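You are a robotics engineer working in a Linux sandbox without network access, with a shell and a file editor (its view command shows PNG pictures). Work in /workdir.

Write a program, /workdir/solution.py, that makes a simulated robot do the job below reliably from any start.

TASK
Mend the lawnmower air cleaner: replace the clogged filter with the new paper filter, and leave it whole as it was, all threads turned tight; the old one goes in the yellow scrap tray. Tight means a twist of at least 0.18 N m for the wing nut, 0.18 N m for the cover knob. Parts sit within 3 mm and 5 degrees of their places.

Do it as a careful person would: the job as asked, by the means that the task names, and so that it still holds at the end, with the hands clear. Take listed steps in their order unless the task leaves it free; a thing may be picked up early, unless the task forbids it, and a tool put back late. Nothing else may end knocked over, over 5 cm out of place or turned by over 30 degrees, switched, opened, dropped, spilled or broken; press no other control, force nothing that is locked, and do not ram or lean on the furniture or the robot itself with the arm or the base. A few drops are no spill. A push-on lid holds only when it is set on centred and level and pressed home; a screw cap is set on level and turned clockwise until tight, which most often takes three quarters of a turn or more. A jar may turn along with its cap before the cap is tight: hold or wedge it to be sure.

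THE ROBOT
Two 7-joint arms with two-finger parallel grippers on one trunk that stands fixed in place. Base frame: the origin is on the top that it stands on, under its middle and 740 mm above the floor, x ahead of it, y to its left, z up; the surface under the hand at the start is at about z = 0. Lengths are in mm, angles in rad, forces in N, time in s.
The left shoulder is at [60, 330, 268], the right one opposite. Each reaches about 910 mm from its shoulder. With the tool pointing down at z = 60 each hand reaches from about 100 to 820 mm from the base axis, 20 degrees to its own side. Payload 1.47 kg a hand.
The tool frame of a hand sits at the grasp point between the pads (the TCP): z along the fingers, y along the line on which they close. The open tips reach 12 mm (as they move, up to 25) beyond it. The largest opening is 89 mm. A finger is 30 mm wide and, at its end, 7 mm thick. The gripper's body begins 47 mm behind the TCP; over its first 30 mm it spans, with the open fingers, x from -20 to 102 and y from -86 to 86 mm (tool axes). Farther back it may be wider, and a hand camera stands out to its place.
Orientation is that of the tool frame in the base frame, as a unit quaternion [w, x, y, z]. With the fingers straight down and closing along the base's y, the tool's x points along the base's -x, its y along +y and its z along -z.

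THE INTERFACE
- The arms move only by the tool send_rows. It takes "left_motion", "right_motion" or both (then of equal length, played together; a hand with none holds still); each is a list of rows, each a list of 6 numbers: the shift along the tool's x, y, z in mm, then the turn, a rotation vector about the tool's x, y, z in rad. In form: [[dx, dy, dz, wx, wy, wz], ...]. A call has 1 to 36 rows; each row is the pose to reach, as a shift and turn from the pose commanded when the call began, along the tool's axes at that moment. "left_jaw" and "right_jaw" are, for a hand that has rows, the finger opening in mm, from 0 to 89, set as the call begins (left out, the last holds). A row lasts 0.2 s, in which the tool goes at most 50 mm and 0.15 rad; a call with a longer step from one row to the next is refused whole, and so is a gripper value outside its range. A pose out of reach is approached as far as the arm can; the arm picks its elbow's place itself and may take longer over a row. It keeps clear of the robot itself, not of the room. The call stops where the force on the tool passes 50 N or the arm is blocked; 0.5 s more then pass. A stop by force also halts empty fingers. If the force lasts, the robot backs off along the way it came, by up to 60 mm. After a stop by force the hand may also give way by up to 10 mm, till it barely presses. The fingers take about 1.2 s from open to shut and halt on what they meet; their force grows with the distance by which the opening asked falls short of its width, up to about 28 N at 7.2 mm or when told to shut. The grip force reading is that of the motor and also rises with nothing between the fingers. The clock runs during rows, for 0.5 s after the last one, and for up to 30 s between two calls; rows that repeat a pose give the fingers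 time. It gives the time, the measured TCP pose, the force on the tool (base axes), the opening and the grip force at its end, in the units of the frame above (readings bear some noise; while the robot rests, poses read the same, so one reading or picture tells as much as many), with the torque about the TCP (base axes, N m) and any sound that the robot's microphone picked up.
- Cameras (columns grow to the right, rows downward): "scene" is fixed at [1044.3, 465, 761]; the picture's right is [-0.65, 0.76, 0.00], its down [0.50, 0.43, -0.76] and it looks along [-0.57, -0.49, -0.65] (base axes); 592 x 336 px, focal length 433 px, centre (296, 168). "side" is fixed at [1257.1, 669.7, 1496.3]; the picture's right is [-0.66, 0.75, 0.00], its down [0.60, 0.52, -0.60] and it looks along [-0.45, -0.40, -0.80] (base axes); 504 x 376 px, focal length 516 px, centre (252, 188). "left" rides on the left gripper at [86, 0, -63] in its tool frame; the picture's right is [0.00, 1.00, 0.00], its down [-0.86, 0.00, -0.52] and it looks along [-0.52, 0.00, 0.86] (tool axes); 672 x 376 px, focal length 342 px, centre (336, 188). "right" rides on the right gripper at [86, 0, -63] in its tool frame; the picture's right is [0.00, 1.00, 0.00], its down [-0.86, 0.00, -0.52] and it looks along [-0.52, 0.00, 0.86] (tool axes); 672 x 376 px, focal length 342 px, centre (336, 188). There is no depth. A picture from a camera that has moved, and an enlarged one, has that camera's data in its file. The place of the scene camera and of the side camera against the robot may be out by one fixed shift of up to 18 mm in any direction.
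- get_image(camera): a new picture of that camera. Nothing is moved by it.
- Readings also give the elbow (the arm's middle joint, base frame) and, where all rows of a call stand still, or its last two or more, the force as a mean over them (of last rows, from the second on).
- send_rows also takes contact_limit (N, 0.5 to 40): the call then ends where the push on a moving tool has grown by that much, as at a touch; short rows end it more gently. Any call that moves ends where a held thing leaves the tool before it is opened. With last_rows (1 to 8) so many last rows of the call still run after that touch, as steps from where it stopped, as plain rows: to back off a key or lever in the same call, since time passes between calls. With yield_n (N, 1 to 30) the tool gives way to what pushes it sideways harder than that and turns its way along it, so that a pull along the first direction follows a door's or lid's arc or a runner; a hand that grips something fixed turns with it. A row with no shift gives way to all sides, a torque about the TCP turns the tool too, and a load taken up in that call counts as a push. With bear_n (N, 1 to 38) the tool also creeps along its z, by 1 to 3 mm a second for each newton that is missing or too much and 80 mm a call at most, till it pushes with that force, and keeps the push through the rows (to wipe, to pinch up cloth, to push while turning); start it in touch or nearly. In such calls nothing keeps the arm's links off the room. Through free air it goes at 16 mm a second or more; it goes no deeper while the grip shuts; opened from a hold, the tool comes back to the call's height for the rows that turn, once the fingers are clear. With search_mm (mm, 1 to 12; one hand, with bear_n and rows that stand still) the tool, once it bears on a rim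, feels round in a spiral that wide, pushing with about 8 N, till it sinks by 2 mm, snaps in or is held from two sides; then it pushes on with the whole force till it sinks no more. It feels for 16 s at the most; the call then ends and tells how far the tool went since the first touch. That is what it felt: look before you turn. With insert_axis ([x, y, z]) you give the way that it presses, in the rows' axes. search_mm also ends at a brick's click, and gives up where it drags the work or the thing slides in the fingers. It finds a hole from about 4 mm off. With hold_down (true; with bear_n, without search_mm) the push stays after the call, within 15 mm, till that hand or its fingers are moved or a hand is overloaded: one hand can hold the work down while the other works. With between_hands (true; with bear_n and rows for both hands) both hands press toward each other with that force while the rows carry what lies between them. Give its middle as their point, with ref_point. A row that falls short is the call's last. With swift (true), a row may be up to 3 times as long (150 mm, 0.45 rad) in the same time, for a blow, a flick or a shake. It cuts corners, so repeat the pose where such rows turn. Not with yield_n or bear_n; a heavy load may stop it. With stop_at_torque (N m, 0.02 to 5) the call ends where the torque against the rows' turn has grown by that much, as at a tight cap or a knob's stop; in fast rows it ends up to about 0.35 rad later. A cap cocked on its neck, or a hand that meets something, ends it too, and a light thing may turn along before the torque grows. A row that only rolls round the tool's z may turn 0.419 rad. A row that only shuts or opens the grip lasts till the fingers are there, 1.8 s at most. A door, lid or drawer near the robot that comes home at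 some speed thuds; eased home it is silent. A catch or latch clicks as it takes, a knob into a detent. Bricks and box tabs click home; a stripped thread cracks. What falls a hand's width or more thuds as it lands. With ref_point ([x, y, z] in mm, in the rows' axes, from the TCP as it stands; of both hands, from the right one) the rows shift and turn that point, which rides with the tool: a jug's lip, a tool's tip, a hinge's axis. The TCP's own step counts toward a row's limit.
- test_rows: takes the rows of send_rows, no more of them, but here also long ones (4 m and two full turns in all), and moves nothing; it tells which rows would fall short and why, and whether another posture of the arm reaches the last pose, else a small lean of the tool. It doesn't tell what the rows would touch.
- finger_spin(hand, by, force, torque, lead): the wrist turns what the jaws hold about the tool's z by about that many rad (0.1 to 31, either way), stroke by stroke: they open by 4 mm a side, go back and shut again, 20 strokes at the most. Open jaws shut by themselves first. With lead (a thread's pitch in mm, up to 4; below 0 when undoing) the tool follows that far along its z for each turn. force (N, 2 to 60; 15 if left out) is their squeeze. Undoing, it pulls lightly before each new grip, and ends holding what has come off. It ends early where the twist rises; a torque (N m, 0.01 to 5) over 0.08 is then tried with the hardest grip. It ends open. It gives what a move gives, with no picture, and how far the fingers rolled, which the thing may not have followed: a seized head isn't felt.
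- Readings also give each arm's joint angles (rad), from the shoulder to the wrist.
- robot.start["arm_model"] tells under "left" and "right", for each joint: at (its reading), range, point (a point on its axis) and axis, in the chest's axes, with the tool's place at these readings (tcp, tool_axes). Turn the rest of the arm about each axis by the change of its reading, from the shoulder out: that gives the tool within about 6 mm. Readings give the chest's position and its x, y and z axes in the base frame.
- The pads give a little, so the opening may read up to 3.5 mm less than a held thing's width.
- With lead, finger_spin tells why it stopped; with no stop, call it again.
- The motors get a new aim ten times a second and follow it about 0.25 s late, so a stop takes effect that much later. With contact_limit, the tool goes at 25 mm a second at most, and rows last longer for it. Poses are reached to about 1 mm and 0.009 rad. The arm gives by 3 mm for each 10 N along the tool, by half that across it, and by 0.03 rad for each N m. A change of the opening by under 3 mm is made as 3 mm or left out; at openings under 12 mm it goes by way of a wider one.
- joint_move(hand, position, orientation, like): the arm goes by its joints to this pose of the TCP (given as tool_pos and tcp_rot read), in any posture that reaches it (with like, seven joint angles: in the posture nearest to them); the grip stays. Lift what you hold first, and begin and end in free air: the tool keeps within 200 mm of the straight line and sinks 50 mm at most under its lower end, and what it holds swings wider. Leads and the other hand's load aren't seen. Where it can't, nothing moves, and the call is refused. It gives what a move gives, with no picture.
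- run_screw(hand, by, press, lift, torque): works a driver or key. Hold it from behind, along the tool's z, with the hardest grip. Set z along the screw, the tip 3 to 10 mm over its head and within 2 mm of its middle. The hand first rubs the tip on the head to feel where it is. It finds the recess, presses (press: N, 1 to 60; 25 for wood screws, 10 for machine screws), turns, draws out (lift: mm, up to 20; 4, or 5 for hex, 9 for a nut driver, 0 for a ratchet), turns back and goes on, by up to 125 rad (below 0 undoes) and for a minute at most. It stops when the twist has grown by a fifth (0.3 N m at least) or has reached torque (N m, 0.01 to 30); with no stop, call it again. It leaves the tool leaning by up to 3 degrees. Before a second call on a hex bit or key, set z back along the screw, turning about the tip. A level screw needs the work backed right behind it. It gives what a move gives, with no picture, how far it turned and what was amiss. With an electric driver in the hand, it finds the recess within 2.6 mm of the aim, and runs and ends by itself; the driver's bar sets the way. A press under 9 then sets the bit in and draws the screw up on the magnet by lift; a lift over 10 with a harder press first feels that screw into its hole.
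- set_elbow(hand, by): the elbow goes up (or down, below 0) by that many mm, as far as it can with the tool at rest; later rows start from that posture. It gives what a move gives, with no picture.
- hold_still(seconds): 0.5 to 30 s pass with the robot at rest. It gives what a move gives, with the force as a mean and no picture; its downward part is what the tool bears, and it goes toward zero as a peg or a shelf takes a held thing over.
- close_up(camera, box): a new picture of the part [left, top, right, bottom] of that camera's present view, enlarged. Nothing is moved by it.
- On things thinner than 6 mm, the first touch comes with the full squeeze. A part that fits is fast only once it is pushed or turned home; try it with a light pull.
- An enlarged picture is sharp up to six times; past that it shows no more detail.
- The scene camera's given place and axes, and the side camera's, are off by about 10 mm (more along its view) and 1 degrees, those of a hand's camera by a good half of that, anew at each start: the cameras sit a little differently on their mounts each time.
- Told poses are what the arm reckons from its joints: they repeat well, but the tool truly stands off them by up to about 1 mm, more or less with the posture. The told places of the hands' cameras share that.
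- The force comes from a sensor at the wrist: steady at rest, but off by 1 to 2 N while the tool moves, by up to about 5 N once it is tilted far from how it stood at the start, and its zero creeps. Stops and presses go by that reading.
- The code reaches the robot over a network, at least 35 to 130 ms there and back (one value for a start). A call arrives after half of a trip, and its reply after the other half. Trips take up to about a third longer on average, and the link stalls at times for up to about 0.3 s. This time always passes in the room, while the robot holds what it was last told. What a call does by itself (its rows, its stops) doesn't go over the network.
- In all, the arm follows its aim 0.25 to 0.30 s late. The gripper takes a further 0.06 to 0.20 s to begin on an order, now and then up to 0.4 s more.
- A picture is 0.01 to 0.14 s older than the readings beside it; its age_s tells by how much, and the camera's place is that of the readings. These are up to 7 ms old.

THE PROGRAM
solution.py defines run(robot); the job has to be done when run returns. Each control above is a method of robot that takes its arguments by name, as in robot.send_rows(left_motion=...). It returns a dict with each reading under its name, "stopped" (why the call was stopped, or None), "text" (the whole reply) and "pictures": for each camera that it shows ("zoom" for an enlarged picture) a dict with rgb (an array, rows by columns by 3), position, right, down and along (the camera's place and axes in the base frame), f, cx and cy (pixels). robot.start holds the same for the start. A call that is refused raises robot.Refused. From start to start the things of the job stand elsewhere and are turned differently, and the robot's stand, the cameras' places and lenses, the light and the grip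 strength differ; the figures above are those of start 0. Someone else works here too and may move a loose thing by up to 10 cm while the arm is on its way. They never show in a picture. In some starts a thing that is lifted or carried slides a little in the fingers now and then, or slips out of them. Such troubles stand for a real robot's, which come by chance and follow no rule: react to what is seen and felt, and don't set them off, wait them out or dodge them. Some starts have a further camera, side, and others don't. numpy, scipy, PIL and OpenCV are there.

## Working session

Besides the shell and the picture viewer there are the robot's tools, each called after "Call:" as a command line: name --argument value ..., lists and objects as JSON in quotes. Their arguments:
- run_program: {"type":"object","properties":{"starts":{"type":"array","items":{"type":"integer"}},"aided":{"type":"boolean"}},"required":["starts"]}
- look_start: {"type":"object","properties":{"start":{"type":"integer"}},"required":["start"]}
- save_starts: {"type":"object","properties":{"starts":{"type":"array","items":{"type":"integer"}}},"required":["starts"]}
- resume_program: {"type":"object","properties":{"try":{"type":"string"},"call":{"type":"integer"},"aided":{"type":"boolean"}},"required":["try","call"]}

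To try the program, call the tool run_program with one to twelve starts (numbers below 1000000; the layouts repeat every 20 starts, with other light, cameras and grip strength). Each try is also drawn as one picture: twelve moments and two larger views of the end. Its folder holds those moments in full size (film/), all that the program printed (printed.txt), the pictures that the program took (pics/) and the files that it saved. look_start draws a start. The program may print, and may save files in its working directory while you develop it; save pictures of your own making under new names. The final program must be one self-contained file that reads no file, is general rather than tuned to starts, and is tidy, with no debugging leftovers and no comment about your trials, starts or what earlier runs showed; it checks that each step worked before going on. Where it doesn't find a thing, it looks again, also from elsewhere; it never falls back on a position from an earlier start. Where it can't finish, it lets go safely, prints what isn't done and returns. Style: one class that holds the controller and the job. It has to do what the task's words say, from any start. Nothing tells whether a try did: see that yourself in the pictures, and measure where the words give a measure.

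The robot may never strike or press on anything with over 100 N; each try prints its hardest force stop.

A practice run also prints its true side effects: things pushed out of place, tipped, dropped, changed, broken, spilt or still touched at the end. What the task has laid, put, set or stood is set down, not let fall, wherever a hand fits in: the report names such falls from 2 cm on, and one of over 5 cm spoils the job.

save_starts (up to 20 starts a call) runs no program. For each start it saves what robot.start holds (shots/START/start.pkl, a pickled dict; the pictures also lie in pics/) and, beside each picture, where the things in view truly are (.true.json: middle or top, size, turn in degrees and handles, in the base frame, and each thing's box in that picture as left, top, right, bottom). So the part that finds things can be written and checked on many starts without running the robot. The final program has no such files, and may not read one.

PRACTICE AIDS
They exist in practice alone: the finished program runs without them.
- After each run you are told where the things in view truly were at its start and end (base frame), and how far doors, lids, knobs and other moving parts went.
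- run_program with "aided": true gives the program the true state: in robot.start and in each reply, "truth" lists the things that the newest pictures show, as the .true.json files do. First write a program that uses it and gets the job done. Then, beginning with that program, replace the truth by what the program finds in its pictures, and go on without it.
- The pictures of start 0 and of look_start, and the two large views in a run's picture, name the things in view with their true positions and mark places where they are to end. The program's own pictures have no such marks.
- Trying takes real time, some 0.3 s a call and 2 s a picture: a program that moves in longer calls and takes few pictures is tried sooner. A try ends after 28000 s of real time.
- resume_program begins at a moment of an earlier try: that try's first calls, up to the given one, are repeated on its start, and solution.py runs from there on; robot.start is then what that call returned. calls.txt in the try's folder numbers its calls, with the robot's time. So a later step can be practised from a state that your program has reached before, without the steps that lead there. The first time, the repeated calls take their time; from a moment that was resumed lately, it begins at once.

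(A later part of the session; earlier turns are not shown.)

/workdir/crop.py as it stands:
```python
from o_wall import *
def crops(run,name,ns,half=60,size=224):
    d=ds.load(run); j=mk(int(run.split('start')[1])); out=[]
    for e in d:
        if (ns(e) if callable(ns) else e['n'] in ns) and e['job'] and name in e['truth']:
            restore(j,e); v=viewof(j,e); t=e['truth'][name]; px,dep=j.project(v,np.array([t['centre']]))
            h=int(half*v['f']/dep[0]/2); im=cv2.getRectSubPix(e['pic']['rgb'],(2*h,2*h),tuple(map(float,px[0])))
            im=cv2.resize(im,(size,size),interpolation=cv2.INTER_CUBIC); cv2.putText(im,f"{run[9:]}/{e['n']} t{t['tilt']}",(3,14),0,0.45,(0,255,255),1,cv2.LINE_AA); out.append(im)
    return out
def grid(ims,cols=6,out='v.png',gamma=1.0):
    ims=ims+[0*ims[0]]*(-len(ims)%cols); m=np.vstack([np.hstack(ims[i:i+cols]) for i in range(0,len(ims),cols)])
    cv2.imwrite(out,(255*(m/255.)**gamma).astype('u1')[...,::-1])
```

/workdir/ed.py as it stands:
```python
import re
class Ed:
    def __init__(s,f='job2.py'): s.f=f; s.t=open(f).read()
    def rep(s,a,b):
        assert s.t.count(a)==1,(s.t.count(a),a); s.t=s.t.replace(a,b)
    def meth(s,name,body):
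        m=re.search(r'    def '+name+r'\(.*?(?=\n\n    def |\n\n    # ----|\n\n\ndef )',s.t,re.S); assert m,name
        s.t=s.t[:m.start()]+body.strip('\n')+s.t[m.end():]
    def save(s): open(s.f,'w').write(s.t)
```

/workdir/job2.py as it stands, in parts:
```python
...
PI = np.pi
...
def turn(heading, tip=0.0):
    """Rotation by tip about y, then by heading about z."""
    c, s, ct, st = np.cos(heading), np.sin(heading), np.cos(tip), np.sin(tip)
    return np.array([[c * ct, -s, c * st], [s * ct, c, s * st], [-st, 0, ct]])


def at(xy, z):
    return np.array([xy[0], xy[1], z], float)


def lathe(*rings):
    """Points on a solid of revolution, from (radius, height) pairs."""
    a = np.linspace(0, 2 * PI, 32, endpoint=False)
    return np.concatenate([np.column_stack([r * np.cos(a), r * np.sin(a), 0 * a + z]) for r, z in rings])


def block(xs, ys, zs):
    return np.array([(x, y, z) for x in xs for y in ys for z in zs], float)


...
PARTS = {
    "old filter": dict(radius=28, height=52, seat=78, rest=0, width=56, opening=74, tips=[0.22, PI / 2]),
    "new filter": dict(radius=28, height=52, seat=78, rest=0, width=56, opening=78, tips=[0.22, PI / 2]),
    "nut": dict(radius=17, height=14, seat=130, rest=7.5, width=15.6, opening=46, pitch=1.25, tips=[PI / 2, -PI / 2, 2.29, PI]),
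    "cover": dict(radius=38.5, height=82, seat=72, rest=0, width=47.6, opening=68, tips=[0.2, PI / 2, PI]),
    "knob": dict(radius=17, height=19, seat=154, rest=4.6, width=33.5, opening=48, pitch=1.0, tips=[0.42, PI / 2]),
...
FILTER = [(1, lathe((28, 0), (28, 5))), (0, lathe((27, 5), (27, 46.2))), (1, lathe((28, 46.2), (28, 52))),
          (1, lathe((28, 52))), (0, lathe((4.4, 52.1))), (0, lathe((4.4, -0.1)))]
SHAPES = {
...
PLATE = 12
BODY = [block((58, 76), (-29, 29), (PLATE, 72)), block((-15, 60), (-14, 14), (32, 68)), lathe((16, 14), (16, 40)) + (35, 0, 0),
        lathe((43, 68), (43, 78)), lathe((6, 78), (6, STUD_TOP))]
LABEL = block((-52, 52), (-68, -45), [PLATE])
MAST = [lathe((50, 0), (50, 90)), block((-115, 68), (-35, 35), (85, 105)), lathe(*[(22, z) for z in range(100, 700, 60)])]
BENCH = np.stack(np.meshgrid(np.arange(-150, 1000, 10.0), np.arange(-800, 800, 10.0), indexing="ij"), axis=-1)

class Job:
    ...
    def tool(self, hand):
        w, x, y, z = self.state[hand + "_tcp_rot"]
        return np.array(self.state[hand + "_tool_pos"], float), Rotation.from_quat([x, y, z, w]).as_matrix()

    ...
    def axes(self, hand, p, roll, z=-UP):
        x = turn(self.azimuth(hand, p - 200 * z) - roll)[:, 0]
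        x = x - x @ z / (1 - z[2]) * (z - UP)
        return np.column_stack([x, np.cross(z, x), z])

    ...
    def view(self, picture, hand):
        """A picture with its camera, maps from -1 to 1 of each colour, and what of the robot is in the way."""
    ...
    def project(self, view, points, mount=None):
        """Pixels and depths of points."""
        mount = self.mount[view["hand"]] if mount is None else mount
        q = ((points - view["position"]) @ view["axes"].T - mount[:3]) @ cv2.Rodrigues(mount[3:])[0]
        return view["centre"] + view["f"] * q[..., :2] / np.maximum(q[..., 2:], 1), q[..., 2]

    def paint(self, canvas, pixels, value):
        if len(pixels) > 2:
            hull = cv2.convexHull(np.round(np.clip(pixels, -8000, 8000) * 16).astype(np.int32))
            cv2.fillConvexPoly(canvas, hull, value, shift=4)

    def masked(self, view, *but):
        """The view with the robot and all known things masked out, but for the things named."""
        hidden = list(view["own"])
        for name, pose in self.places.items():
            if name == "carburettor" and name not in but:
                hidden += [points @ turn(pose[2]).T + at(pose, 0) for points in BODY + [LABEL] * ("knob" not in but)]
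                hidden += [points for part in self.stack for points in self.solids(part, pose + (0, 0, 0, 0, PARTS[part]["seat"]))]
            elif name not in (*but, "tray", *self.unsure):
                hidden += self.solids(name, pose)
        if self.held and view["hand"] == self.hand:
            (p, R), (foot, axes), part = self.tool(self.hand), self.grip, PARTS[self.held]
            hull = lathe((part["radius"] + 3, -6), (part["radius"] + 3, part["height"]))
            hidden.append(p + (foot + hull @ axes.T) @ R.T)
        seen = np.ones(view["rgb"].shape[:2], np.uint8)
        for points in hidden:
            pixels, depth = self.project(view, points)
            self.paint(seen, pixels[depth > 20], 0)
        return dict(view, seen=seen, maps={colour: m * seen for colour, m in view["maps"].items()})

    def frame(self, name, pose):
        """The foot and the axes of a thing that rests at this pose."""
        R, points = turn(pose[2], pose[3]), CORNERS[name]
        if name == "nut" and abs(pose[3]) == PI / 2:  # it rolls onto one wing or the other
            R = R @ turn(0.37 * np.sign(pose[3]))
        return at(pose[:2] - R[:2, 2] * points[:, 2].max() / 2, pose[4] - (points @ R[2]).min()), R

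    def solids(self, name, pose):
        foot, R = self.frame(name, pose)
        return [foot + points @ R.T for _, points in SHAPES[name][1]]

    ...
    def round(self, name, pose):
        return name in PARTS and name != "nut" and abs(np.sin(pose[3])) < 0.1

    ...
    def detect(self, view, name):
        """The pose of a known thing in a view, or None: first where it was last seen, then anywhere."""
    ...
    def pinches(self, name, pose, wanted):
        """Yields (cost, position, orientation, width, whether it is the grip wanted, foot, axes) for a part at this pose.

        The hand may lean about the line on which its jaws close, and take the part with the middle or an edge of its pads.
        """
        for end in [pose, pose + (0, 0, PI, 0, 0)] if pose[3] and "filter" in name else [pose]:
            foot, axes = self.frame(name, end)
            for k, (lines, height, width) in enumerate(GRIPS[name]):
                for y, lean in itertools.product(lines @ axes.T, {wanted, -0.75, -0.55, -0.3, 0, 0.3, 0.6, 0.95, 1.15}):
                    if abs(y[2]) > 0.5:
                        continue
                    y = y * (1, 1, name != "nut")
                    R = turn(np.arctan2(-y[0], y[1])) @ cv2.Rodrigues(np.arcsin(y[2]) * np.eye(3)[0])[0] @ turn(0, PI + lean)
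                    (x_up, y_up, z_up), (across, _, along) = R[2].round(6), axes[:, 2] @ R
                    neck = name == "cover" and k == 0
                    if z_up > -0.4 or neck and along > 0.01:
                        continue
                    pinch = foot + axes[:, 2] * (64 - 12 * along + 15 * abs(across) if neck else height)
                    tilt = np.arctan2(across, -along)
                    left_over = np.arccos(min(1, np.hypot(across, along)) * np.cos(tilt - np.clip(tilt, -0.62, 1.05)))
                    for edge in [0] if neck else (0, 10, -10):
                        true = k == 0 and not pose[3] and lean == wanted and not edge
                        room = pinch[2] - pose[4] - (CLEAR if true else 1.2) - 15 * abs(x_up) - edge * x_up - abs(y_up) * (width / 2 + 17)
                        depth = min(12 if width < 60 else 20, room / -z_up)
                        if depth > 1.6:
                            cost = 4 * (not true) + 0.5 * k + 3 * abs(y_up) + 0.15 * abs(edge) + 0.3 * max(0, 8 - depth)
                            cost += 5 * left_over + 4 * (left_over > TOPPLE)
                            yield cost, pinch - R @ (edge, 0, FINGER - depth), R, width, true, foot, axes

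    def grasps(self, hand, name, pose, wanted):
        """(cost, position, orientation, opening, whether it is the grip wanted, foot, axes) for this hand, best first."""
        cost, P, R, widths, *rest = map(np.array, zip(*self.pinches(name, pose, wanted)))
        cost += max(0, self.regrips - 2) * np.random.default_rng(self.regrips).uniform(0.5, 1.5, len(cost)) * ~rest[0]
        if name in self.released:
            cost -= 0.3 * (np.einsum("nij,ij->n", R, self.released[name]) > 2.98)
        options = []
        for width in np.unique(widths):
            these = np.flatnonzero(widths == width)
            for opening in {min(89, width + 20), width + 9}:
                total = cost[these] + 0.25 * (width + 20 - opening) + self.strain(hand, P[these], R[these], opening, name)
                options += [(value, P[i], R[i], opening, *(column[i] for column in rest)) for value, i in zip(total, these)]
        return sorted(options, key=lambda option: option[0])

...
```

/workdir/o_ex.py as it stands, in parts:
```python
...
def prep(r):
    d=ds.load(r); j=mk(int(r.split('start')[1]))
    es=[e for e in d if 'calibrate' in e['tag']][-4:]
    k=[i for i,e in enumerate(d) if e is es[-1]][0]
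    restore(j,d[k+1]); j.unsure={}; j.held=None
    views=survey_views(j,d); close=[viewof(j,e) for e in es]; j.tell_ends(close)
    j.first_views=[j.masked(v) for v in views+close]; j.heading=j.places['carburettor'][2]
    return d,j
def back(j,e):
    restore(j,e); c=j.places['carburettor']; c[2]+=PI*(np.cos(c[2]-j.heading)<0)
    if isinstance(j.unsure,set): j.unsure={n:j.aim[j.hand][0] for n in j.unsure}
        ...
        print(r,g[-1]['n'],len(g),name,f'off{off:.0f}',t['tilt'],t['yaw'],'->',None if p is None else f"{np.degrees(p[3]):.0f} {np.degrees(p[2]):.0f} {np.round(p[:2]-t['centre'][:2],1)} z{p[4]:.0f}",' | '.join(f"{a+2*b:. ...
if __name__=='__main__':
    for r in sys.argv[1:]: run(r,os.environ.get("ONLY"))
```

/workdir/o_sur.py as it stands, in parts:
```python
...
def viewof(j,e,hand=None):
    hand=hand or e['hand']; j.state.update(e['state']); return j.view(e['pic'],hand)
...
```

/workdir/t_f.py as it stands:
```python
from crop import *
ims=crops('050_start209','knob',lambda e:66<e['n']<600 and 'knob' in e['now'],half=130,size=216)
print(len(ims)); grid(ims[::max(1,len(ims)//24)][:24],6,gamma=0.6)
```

View /workdir/v.png

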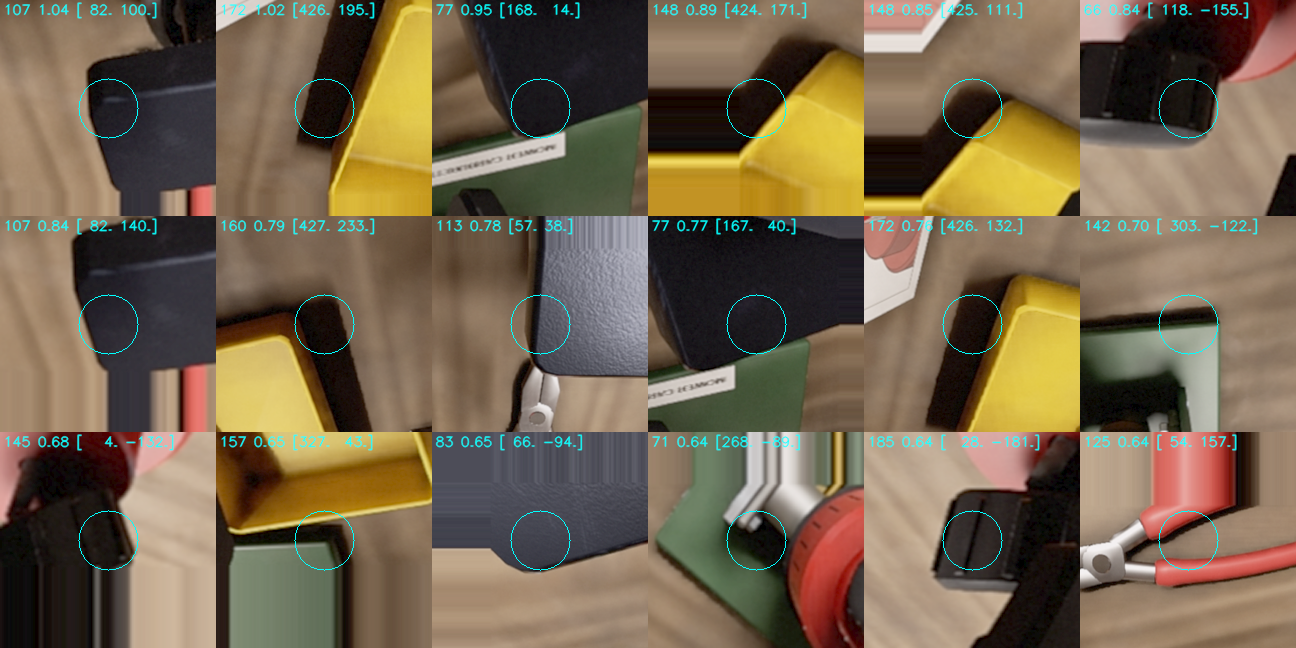

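```bash
cd /workdir && cat > t_m.py <<'EOF'
from o_ex import *
def show(run,ns,M):
    d,j=prep(run); ims=[]
    for e in d:
        if e['n'] in ns and e['job']:
            back(j,e); v=viewof(j,e); im=(255*(e['pic']['rgb']/255.)**0.6).astype('u1')
            for k,pts in enumerate(M):
                q,dep=j.project(v,pts); q=np.clip(q[dep>20],-3000,3000)
                if len(q)>2: cv2.polylines(im,[cv2.convexHull(np.round(q*16).astype(np.int32))],True,[(0,255,255),(255,255,0),(255,0,255),(80,160,255)][k%4],1,cv2.LINE_AA,4)
            cv2.putText(im,f"{e['n']} {v['position'].round()}",(3,14),0,0.45,(0,255,255),1); ims.append(im)
    grid(ims,2)
if __name__=='__main__': show('050_start209',(66,77,107,113,145,185),MAST)
EOF
python t_m.py
```

```text
(no output)
```

View /workdir/v.png

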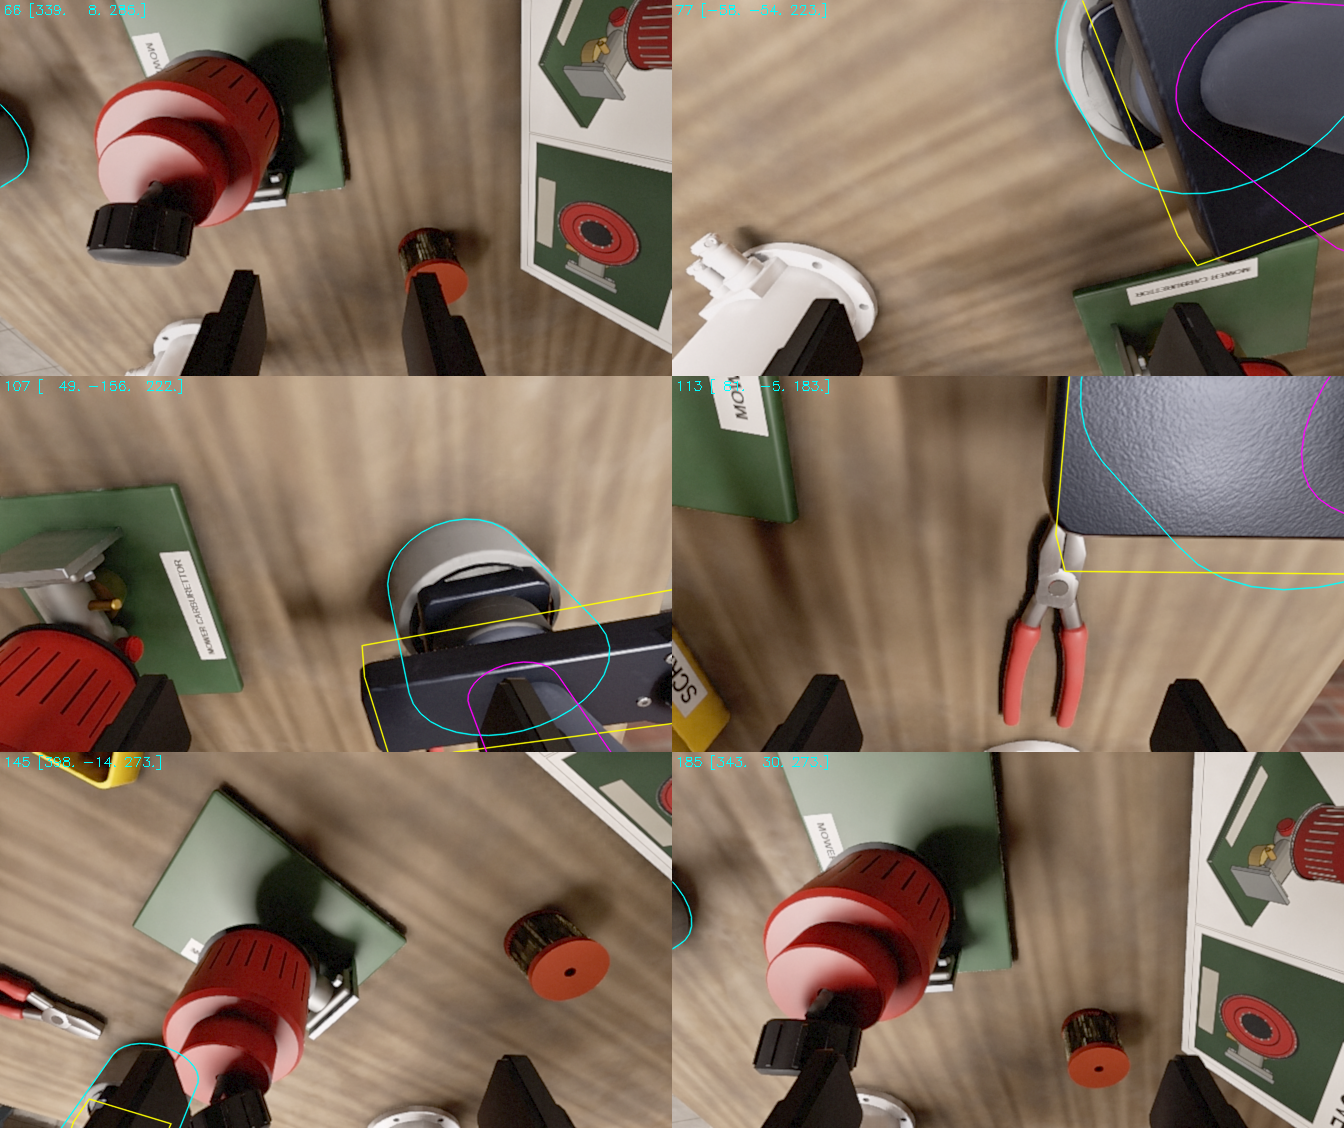

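```bash
cd /workdir && sed -n 1118,1126p runs/050_start209/trace.txt | cut -c1-200; cat > p25.py <<'EOF'
from ed import Ed
e=Ed()
# filter ends
e.rep("(0, lathe((4.4, 52.1))), (0, lathe((4.4, -0.1)))]","(0, lathe((4.4, 52.1))), (0, lathe((12, -0.1)))]")
e.t=e.t.replace("tips=[0.22, PI / 2])","tips=[0.22, PI / 2, PI])")
old=e.t[e.t.index('        for end in [pose, pose + (0, 0, PI, 0, 0)]'):e.t.index('    def grasps(')]
lines=old.split('\n')
new='\n'.join(['        foot, axes = self.frame(name, pose)']+[l[4:] if l.strip() else l for l in lines[2:]])
e.rep(old,new)
# masks
e.rep("block((-115, 68), (-35, 35), (85, 105))","block((-115, 76), (-35, 35), (85, 110))")
e.rep('''LABEL = block((-52, 52), (-68, -45), [PLATE])
''','''LABEL = block((-52, 52), (-68, -45), [PLATE])
TRAY_WALLS = [block(xs, ys, (10, 37)) for s in (-1, 1) for xs, ys in (((-76, 76), (50 * s, 57 * s)), ((70 * s, 77 * s), (-56, 56)))]
''')
e.meth("masked",'''
    def masked(self, view, *but):
        """The view with the robot and all known things masked out, but for the things named."""
        hidden = list(view["own"])
        for name, pose in self.places.items():
            local = []
            if name == "carburettor" and name not in but:
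                local = BODY + [LABEL] * ("knob" not in but)
                hidden += [points for part in self.stack for points in self.solids(part, pose + (0, 0, 0, 0, PARTS[part]["seat"]))]
            elif but == (name,) == ("carburettor",):  # a large part that is lost may have fallen on the stud
                local = [lathe((42, 76), (42, 190)) for part in self.unsure if part not in self.places and "pitch" not in PARTS[part]]
            elif name == "tray":
                local = TRAY_WALLS * ("nut" in but)  # their gleam looks like metal
            elif name not in (*but, *self.unsure):
                hidden += self.solids(name, pose)
            hidden += [points @ turn(pose[2]).T + at(pose, 0) for points in local]
        if self.held and view["hand"] == self.hand:
            (p, R), (foot, axes), part = self.tool(self.hand), self.grip, PARTS[self.held]
            hull = lathe((part["radius"] + 3, -6), (part["radius"] + 3, part["height"]))
            hidden.append(p + (foot + hull @ axes.T) @ R.T)
        seen = np.ones(view["rgb"].shape[:2], np.uint8)
        for points in hidden:
            pixels, depth = self.project(view, points)
            self.paint(seen, pixels[depth > 20], 0)
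        return dict(view, seen=seen, maps={colour: m * seen for colour, m in view["maps"].items()})
''')
e.save()
EOF
python p25.py; grep -n "def pinches" -A32 job2.py | head -40; ONLY="new filter,old filter" python o_ex.py 050_start209 038_start3 033_start127 2>&1 | cut -c1-220
cat > t_cl.py <<'EOF'
from o_ex import *
for r,ns in (('050_start207',(69,71,74,77)),('050_start213',(108,110)),('050_start209',range(660,675)),('050_start209',range(798,812)),('050_start209',range(879,890))):
    d,j=prep(r); j.note=lambda w,x: print('    ',[(round(a,2),round(b,2),np.round(p[:2]-e['truth']['carburettor']['centre'][:2],1)) for a,b,p in x])
    for e in d:
        if e['n'] in ns and e['job'] and ('look_at_stud' in e['tag'] or 'find' in e['tag']):
            back(j,e); print(r,e['n'],j.stack,list(j.unsure)); j.detect(viewof(j,e),'carburettor')
EOF
python t_cl.py | sed 's/np.float64//g; s/array//g'
```

```text
   NOTE knob 0.06 0.10 d[-204.7  249.1] h-4/-160.0 tip1.6 z0 | 0.06 0.08 d[-192.6  247.9] h201/-160.0 tip1.6 z0 | 0.05 0.07 d[-192.   251.8] h150/-160.0 tip1.6 z0 | 0.05 0.08 d[-190.2  250.6] h330/-16
   NOTE knob 0.04 0.17 d[-202.6   77.1] h235/-160.0 tip0.4 z0 | 0.04 0.17 d[-199.2   74.6] h227/-160.0 tip0.4 z0 | 0.04 0.18 d[-198.7   74. ] h225/-160.0 tip0.4 z0 | 0.02 0.12 d[-202.7   70.5] h25/-16
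   NOTE knob 0.09 0.15 d[-40.2 106.6] h278/-160.0 tip1.6 z0 | 0.09 0.14 d[-52.  115.3] h93/-160.0 tip1.6 z12 | 0.08 0.14 d[-53.6 111.2] h113/-160.0 tip0.4 z12 | 0.07 0.09 d[-35.9 117.3] h62/-160.0 tip
   NOTE knob 0.05 0.07 d[-209.5   80. ] h188/-160.0 tip1.6 z0 | 0.04 0.09 d[-210.6   79. ] h37/-160.0 tip1.6 z0 | 0.03 0.10 d[-210.8   79.2] h85/-160.0 tip0.4 z0 | 0.03 0.08 d[-213.1   71.5] h-0/-160.
570 test_rows examine/look_around/first_in_reach/reaches every row is in reach
571 1106.9 send_rows l examine/look_around/hop/travel [ 370.6 -162.9  119.4] lean 0.0 q [0.1 1.  0.4] elb [144. 166. 502.] F [-0.1, -0.3, 0.8] Tz -0.01 w 88.8 None   ['heard: thud']
   MOVED knob [245. -48. 172.] [ 429. -248.   10.]
572 get_image examine/examine/look_around/look taken
573 test_rows examine/look_around/first_in_reach/reaches every row is in reach
983:    def pinches(self, name, pose, wanted):
984-        """Yields (cost, position, orientation, width, whether it is the grip wanted, foot, axes) for a part at this pose.
985-
986-        The hand may lean about the line on which its jaws close, and take the part with the middle or an edge of its pads.
987-        """
988-        foot, axes = self.frame(name, pose)
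989-        for k, (lines, height, width) in enumerate(GRIPS[name]):
990-            for y, lean in itertools.product(lines @ axes.T, {wanted, -0.75, -0.55, -0.3, 0, 0.3, 0.6, 0.95, 1.15}):
991-                if abs(y[2]) > 0.5:
992-                    continue
993-                y = y * (1, 1, name != "nut")
994-                R = turn(np.arctan2(-y[0], y[1])) @ cv2.Rodrigues(np.arcsin(y[2]) * np.eye(3)[0])[0] @ turn(0, PI + lean)
995-                (x_up, y_up, z_up), (across, _, along) = R[2].round(6), axes[:, 2] @ R
996-                neck = name == "cover" and k == 0
997-                if z_up > -0.4 or neck and along > 0.01:
998-                    continue
999-                pinch = foot + axes[:, 2] * (64 - 12 * along + 15 * abs(across) if neck else height)
1000-                tilt = np.arctan2(across, -along)
1001-                left_over = np.arccos(min(1, np.hypot(across, along)) * np.cos(tilt - np.clip(tilt, -0.62, 1.05)))
1002-                for edge in [0] if neck else (0, 10, -10):
1003-                    true = k == 0 and not pose[3] and lean == wanted and not edge
1004-                    room = pinch[2] - pose[4] - (CLEAR if true else 1.2) - 15 * abs(x_up) - edge * x_up - abs(y_up) * (width / 2 + 17)
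1005-                    depth = min(12 if width < 60 else 20, room / -z_up)
1006-                    if depth > 1.6:
1007-                        cost = 4 * (not true) + 0.5 * k + 3 * abs(y_up) + 0.15 * abs(edge) + 0.3 * max(0, 8 - depth)
1008-                        cost += 5 * left_over + 4 * (left_over > TOPPLE)
1009-                        yield cost, pinch - R @ (edge, 0, FINGER - depth), R, width, true, foot, axes
1010-
1011-    def grasps(self, hand, name, pose, wanted):
1012-        """(cost, position, orientation, opening, whether it is the grip wanted, foot, axes) for this hand, best first."""
1013-        cost, P, R, widths, *rest = map(np.array, zip(*self.pinches(name, pose, wanted)))
1014-        cost += max(0, self.regrips - 2) * np.random.default_rng(self.regrips).uniform(0.5, 1.5, len(cost)) * ~rest[0]
1015-        if name in self.released:
050_start209 827 3 new filter off219 90 -166.0 -> None 0.31=0.07 0.12 t1.6 | 0.29=0.09 0.10 t1.6 4
050_start209 836 3 new filter off25 90 -166.0 -> None 0.29=0.07 0.11 t0.2 | 0.28=0.08 0.10 t0.2 2
050_start209 845 3 new filter off46 90 -166.0 -> 90 284 [-1.3 -0.8] z0 1.19=0.57 0.31 t1.6 | 0.47=0.19 0.14 t1.6 3
050_start209 869 3 new filter off1 0 105.0 -> 0 0 [-0.9 -0.7] z0 1.23=0.59 0.32 t0.0 | 0.84=0.48 0.18 t3.1 2
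050_start209 896 3 new filter off1 90 107.0 -> 90 377 [-0.9 -0.8] z0 1.09=0.53 0.28 t1.6 | 1.08=0.53 0.27 t1.6 3
050_start209 919 3 new filter off24 180 84.0 -> 180 -0 [-0.4 -0.5] z0 1.23=0.54 0.34 t3.1 | 1.22=0.54 0.34 t3.1 3
038_start3 183 3 new filter off46 90 168.0 -> None 0.54=0.28 0.13 t1.6 | 0.49=0.18 0.15 t1.6 3
038_start3 222 3 new filter off2 90 133.0 -> 90 223 [ 0.4 -0.8] z0 1.34=0.70 0.32 t1.6 | 1.34=0.70 0.32 t1.6 3
038_start3 247 3 new filter off0 0 23.0 -> 0 0 [ 0.2 -1. ] z0 1.30=0.63 0.33 t0.0 | 0.89=0.53 0.18 t3.1 2
038_start3 270 3 new filter off5 0 25.0 -> 0 0 [ 0.5 -0.3] z0 1.34=0.66 0.34 t0.0 | 0.95=0.56 0.20 t3.1 2
033_start127 204 3 new filter off5 13 -30.0 -> 13 262 [ 1.2 -0.2] z0 1.40=0.67 0.37 t0.2 | 1.40=0.67 0.37 t0.2 2
050_start207 69 ['old filter', 'nut'] ['cover']
     [((0.2), (0.32), ([0.7, 2.9])), ((0.2), (0.32), ([0.7, 2.9]))]
050_start207 71 ['old filter', 'nut'] ['cover']
     [((0.15), (0.32), ([3.4, 3.8])), ((0.15), (0.32), ([3.7, 6.2]))]
     [((0.15), (0.32), ([3.2, 1.4])), ((0.08), (0.06), ([-2.1, -1.9]))]
050_start207 74 ['old filter', 'nut'] ['cover']
     [((0.21), (0.23), ([3.4, 0.5])), ((0.21), (0.23), ([3.5, 0.5]))]
050_start207 77 ['old filter', 'nut'] ['cover']
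     [((0.21), (0.26), ([0.3, 3.4])), ((0.21), (0.25), ([0.2, 3.5]))]
050_start213 108 ['old filter', 'nut'] ['cover']
     [((0.17), (0.29), ([1.3, 0.6])), ((0.17), (0.29), ([1.3, 0.3]))]
     [((0.17), (0.3), ([1.3, 0.4])), ((0.09), (0.06), ([1.5, 9.2])), ((0.06), (0.01), ([249.3, 323.6])), ((0.02), (0.02), ([166.7, 385.4]))]
050_start213 110 ['old filter', 'nut'] ['cover']
     [((0.19), (0.26), ([ 4.1, -0.7])), ((0.19), (0.24), ([4.2, 0.1]))]
     [((0.19), (0.23), ([4.2, 0. ])), ((0.11), (0.09), ([-3.1, -0.9]))]
050_start209 666 ['old filter', 'nut'] ['cover']
     [((0.21), (0.33), ([-0.3,  0.4])), ((0.21), (0.33), ([-0.3,  0.5]))]
050_start209 803 [] ['new filter']
     [((0.34), (0.24), ([-1.3,  1.3])), ((0.34), (0.24), ([-1.7,  1.6]))]
050_start209 884 [] ['new filter']
     [((0.35), (0.28), ([-1.9,  1.1])), ((0.35), (0.28), ([-1.9,  1.1]))]
```

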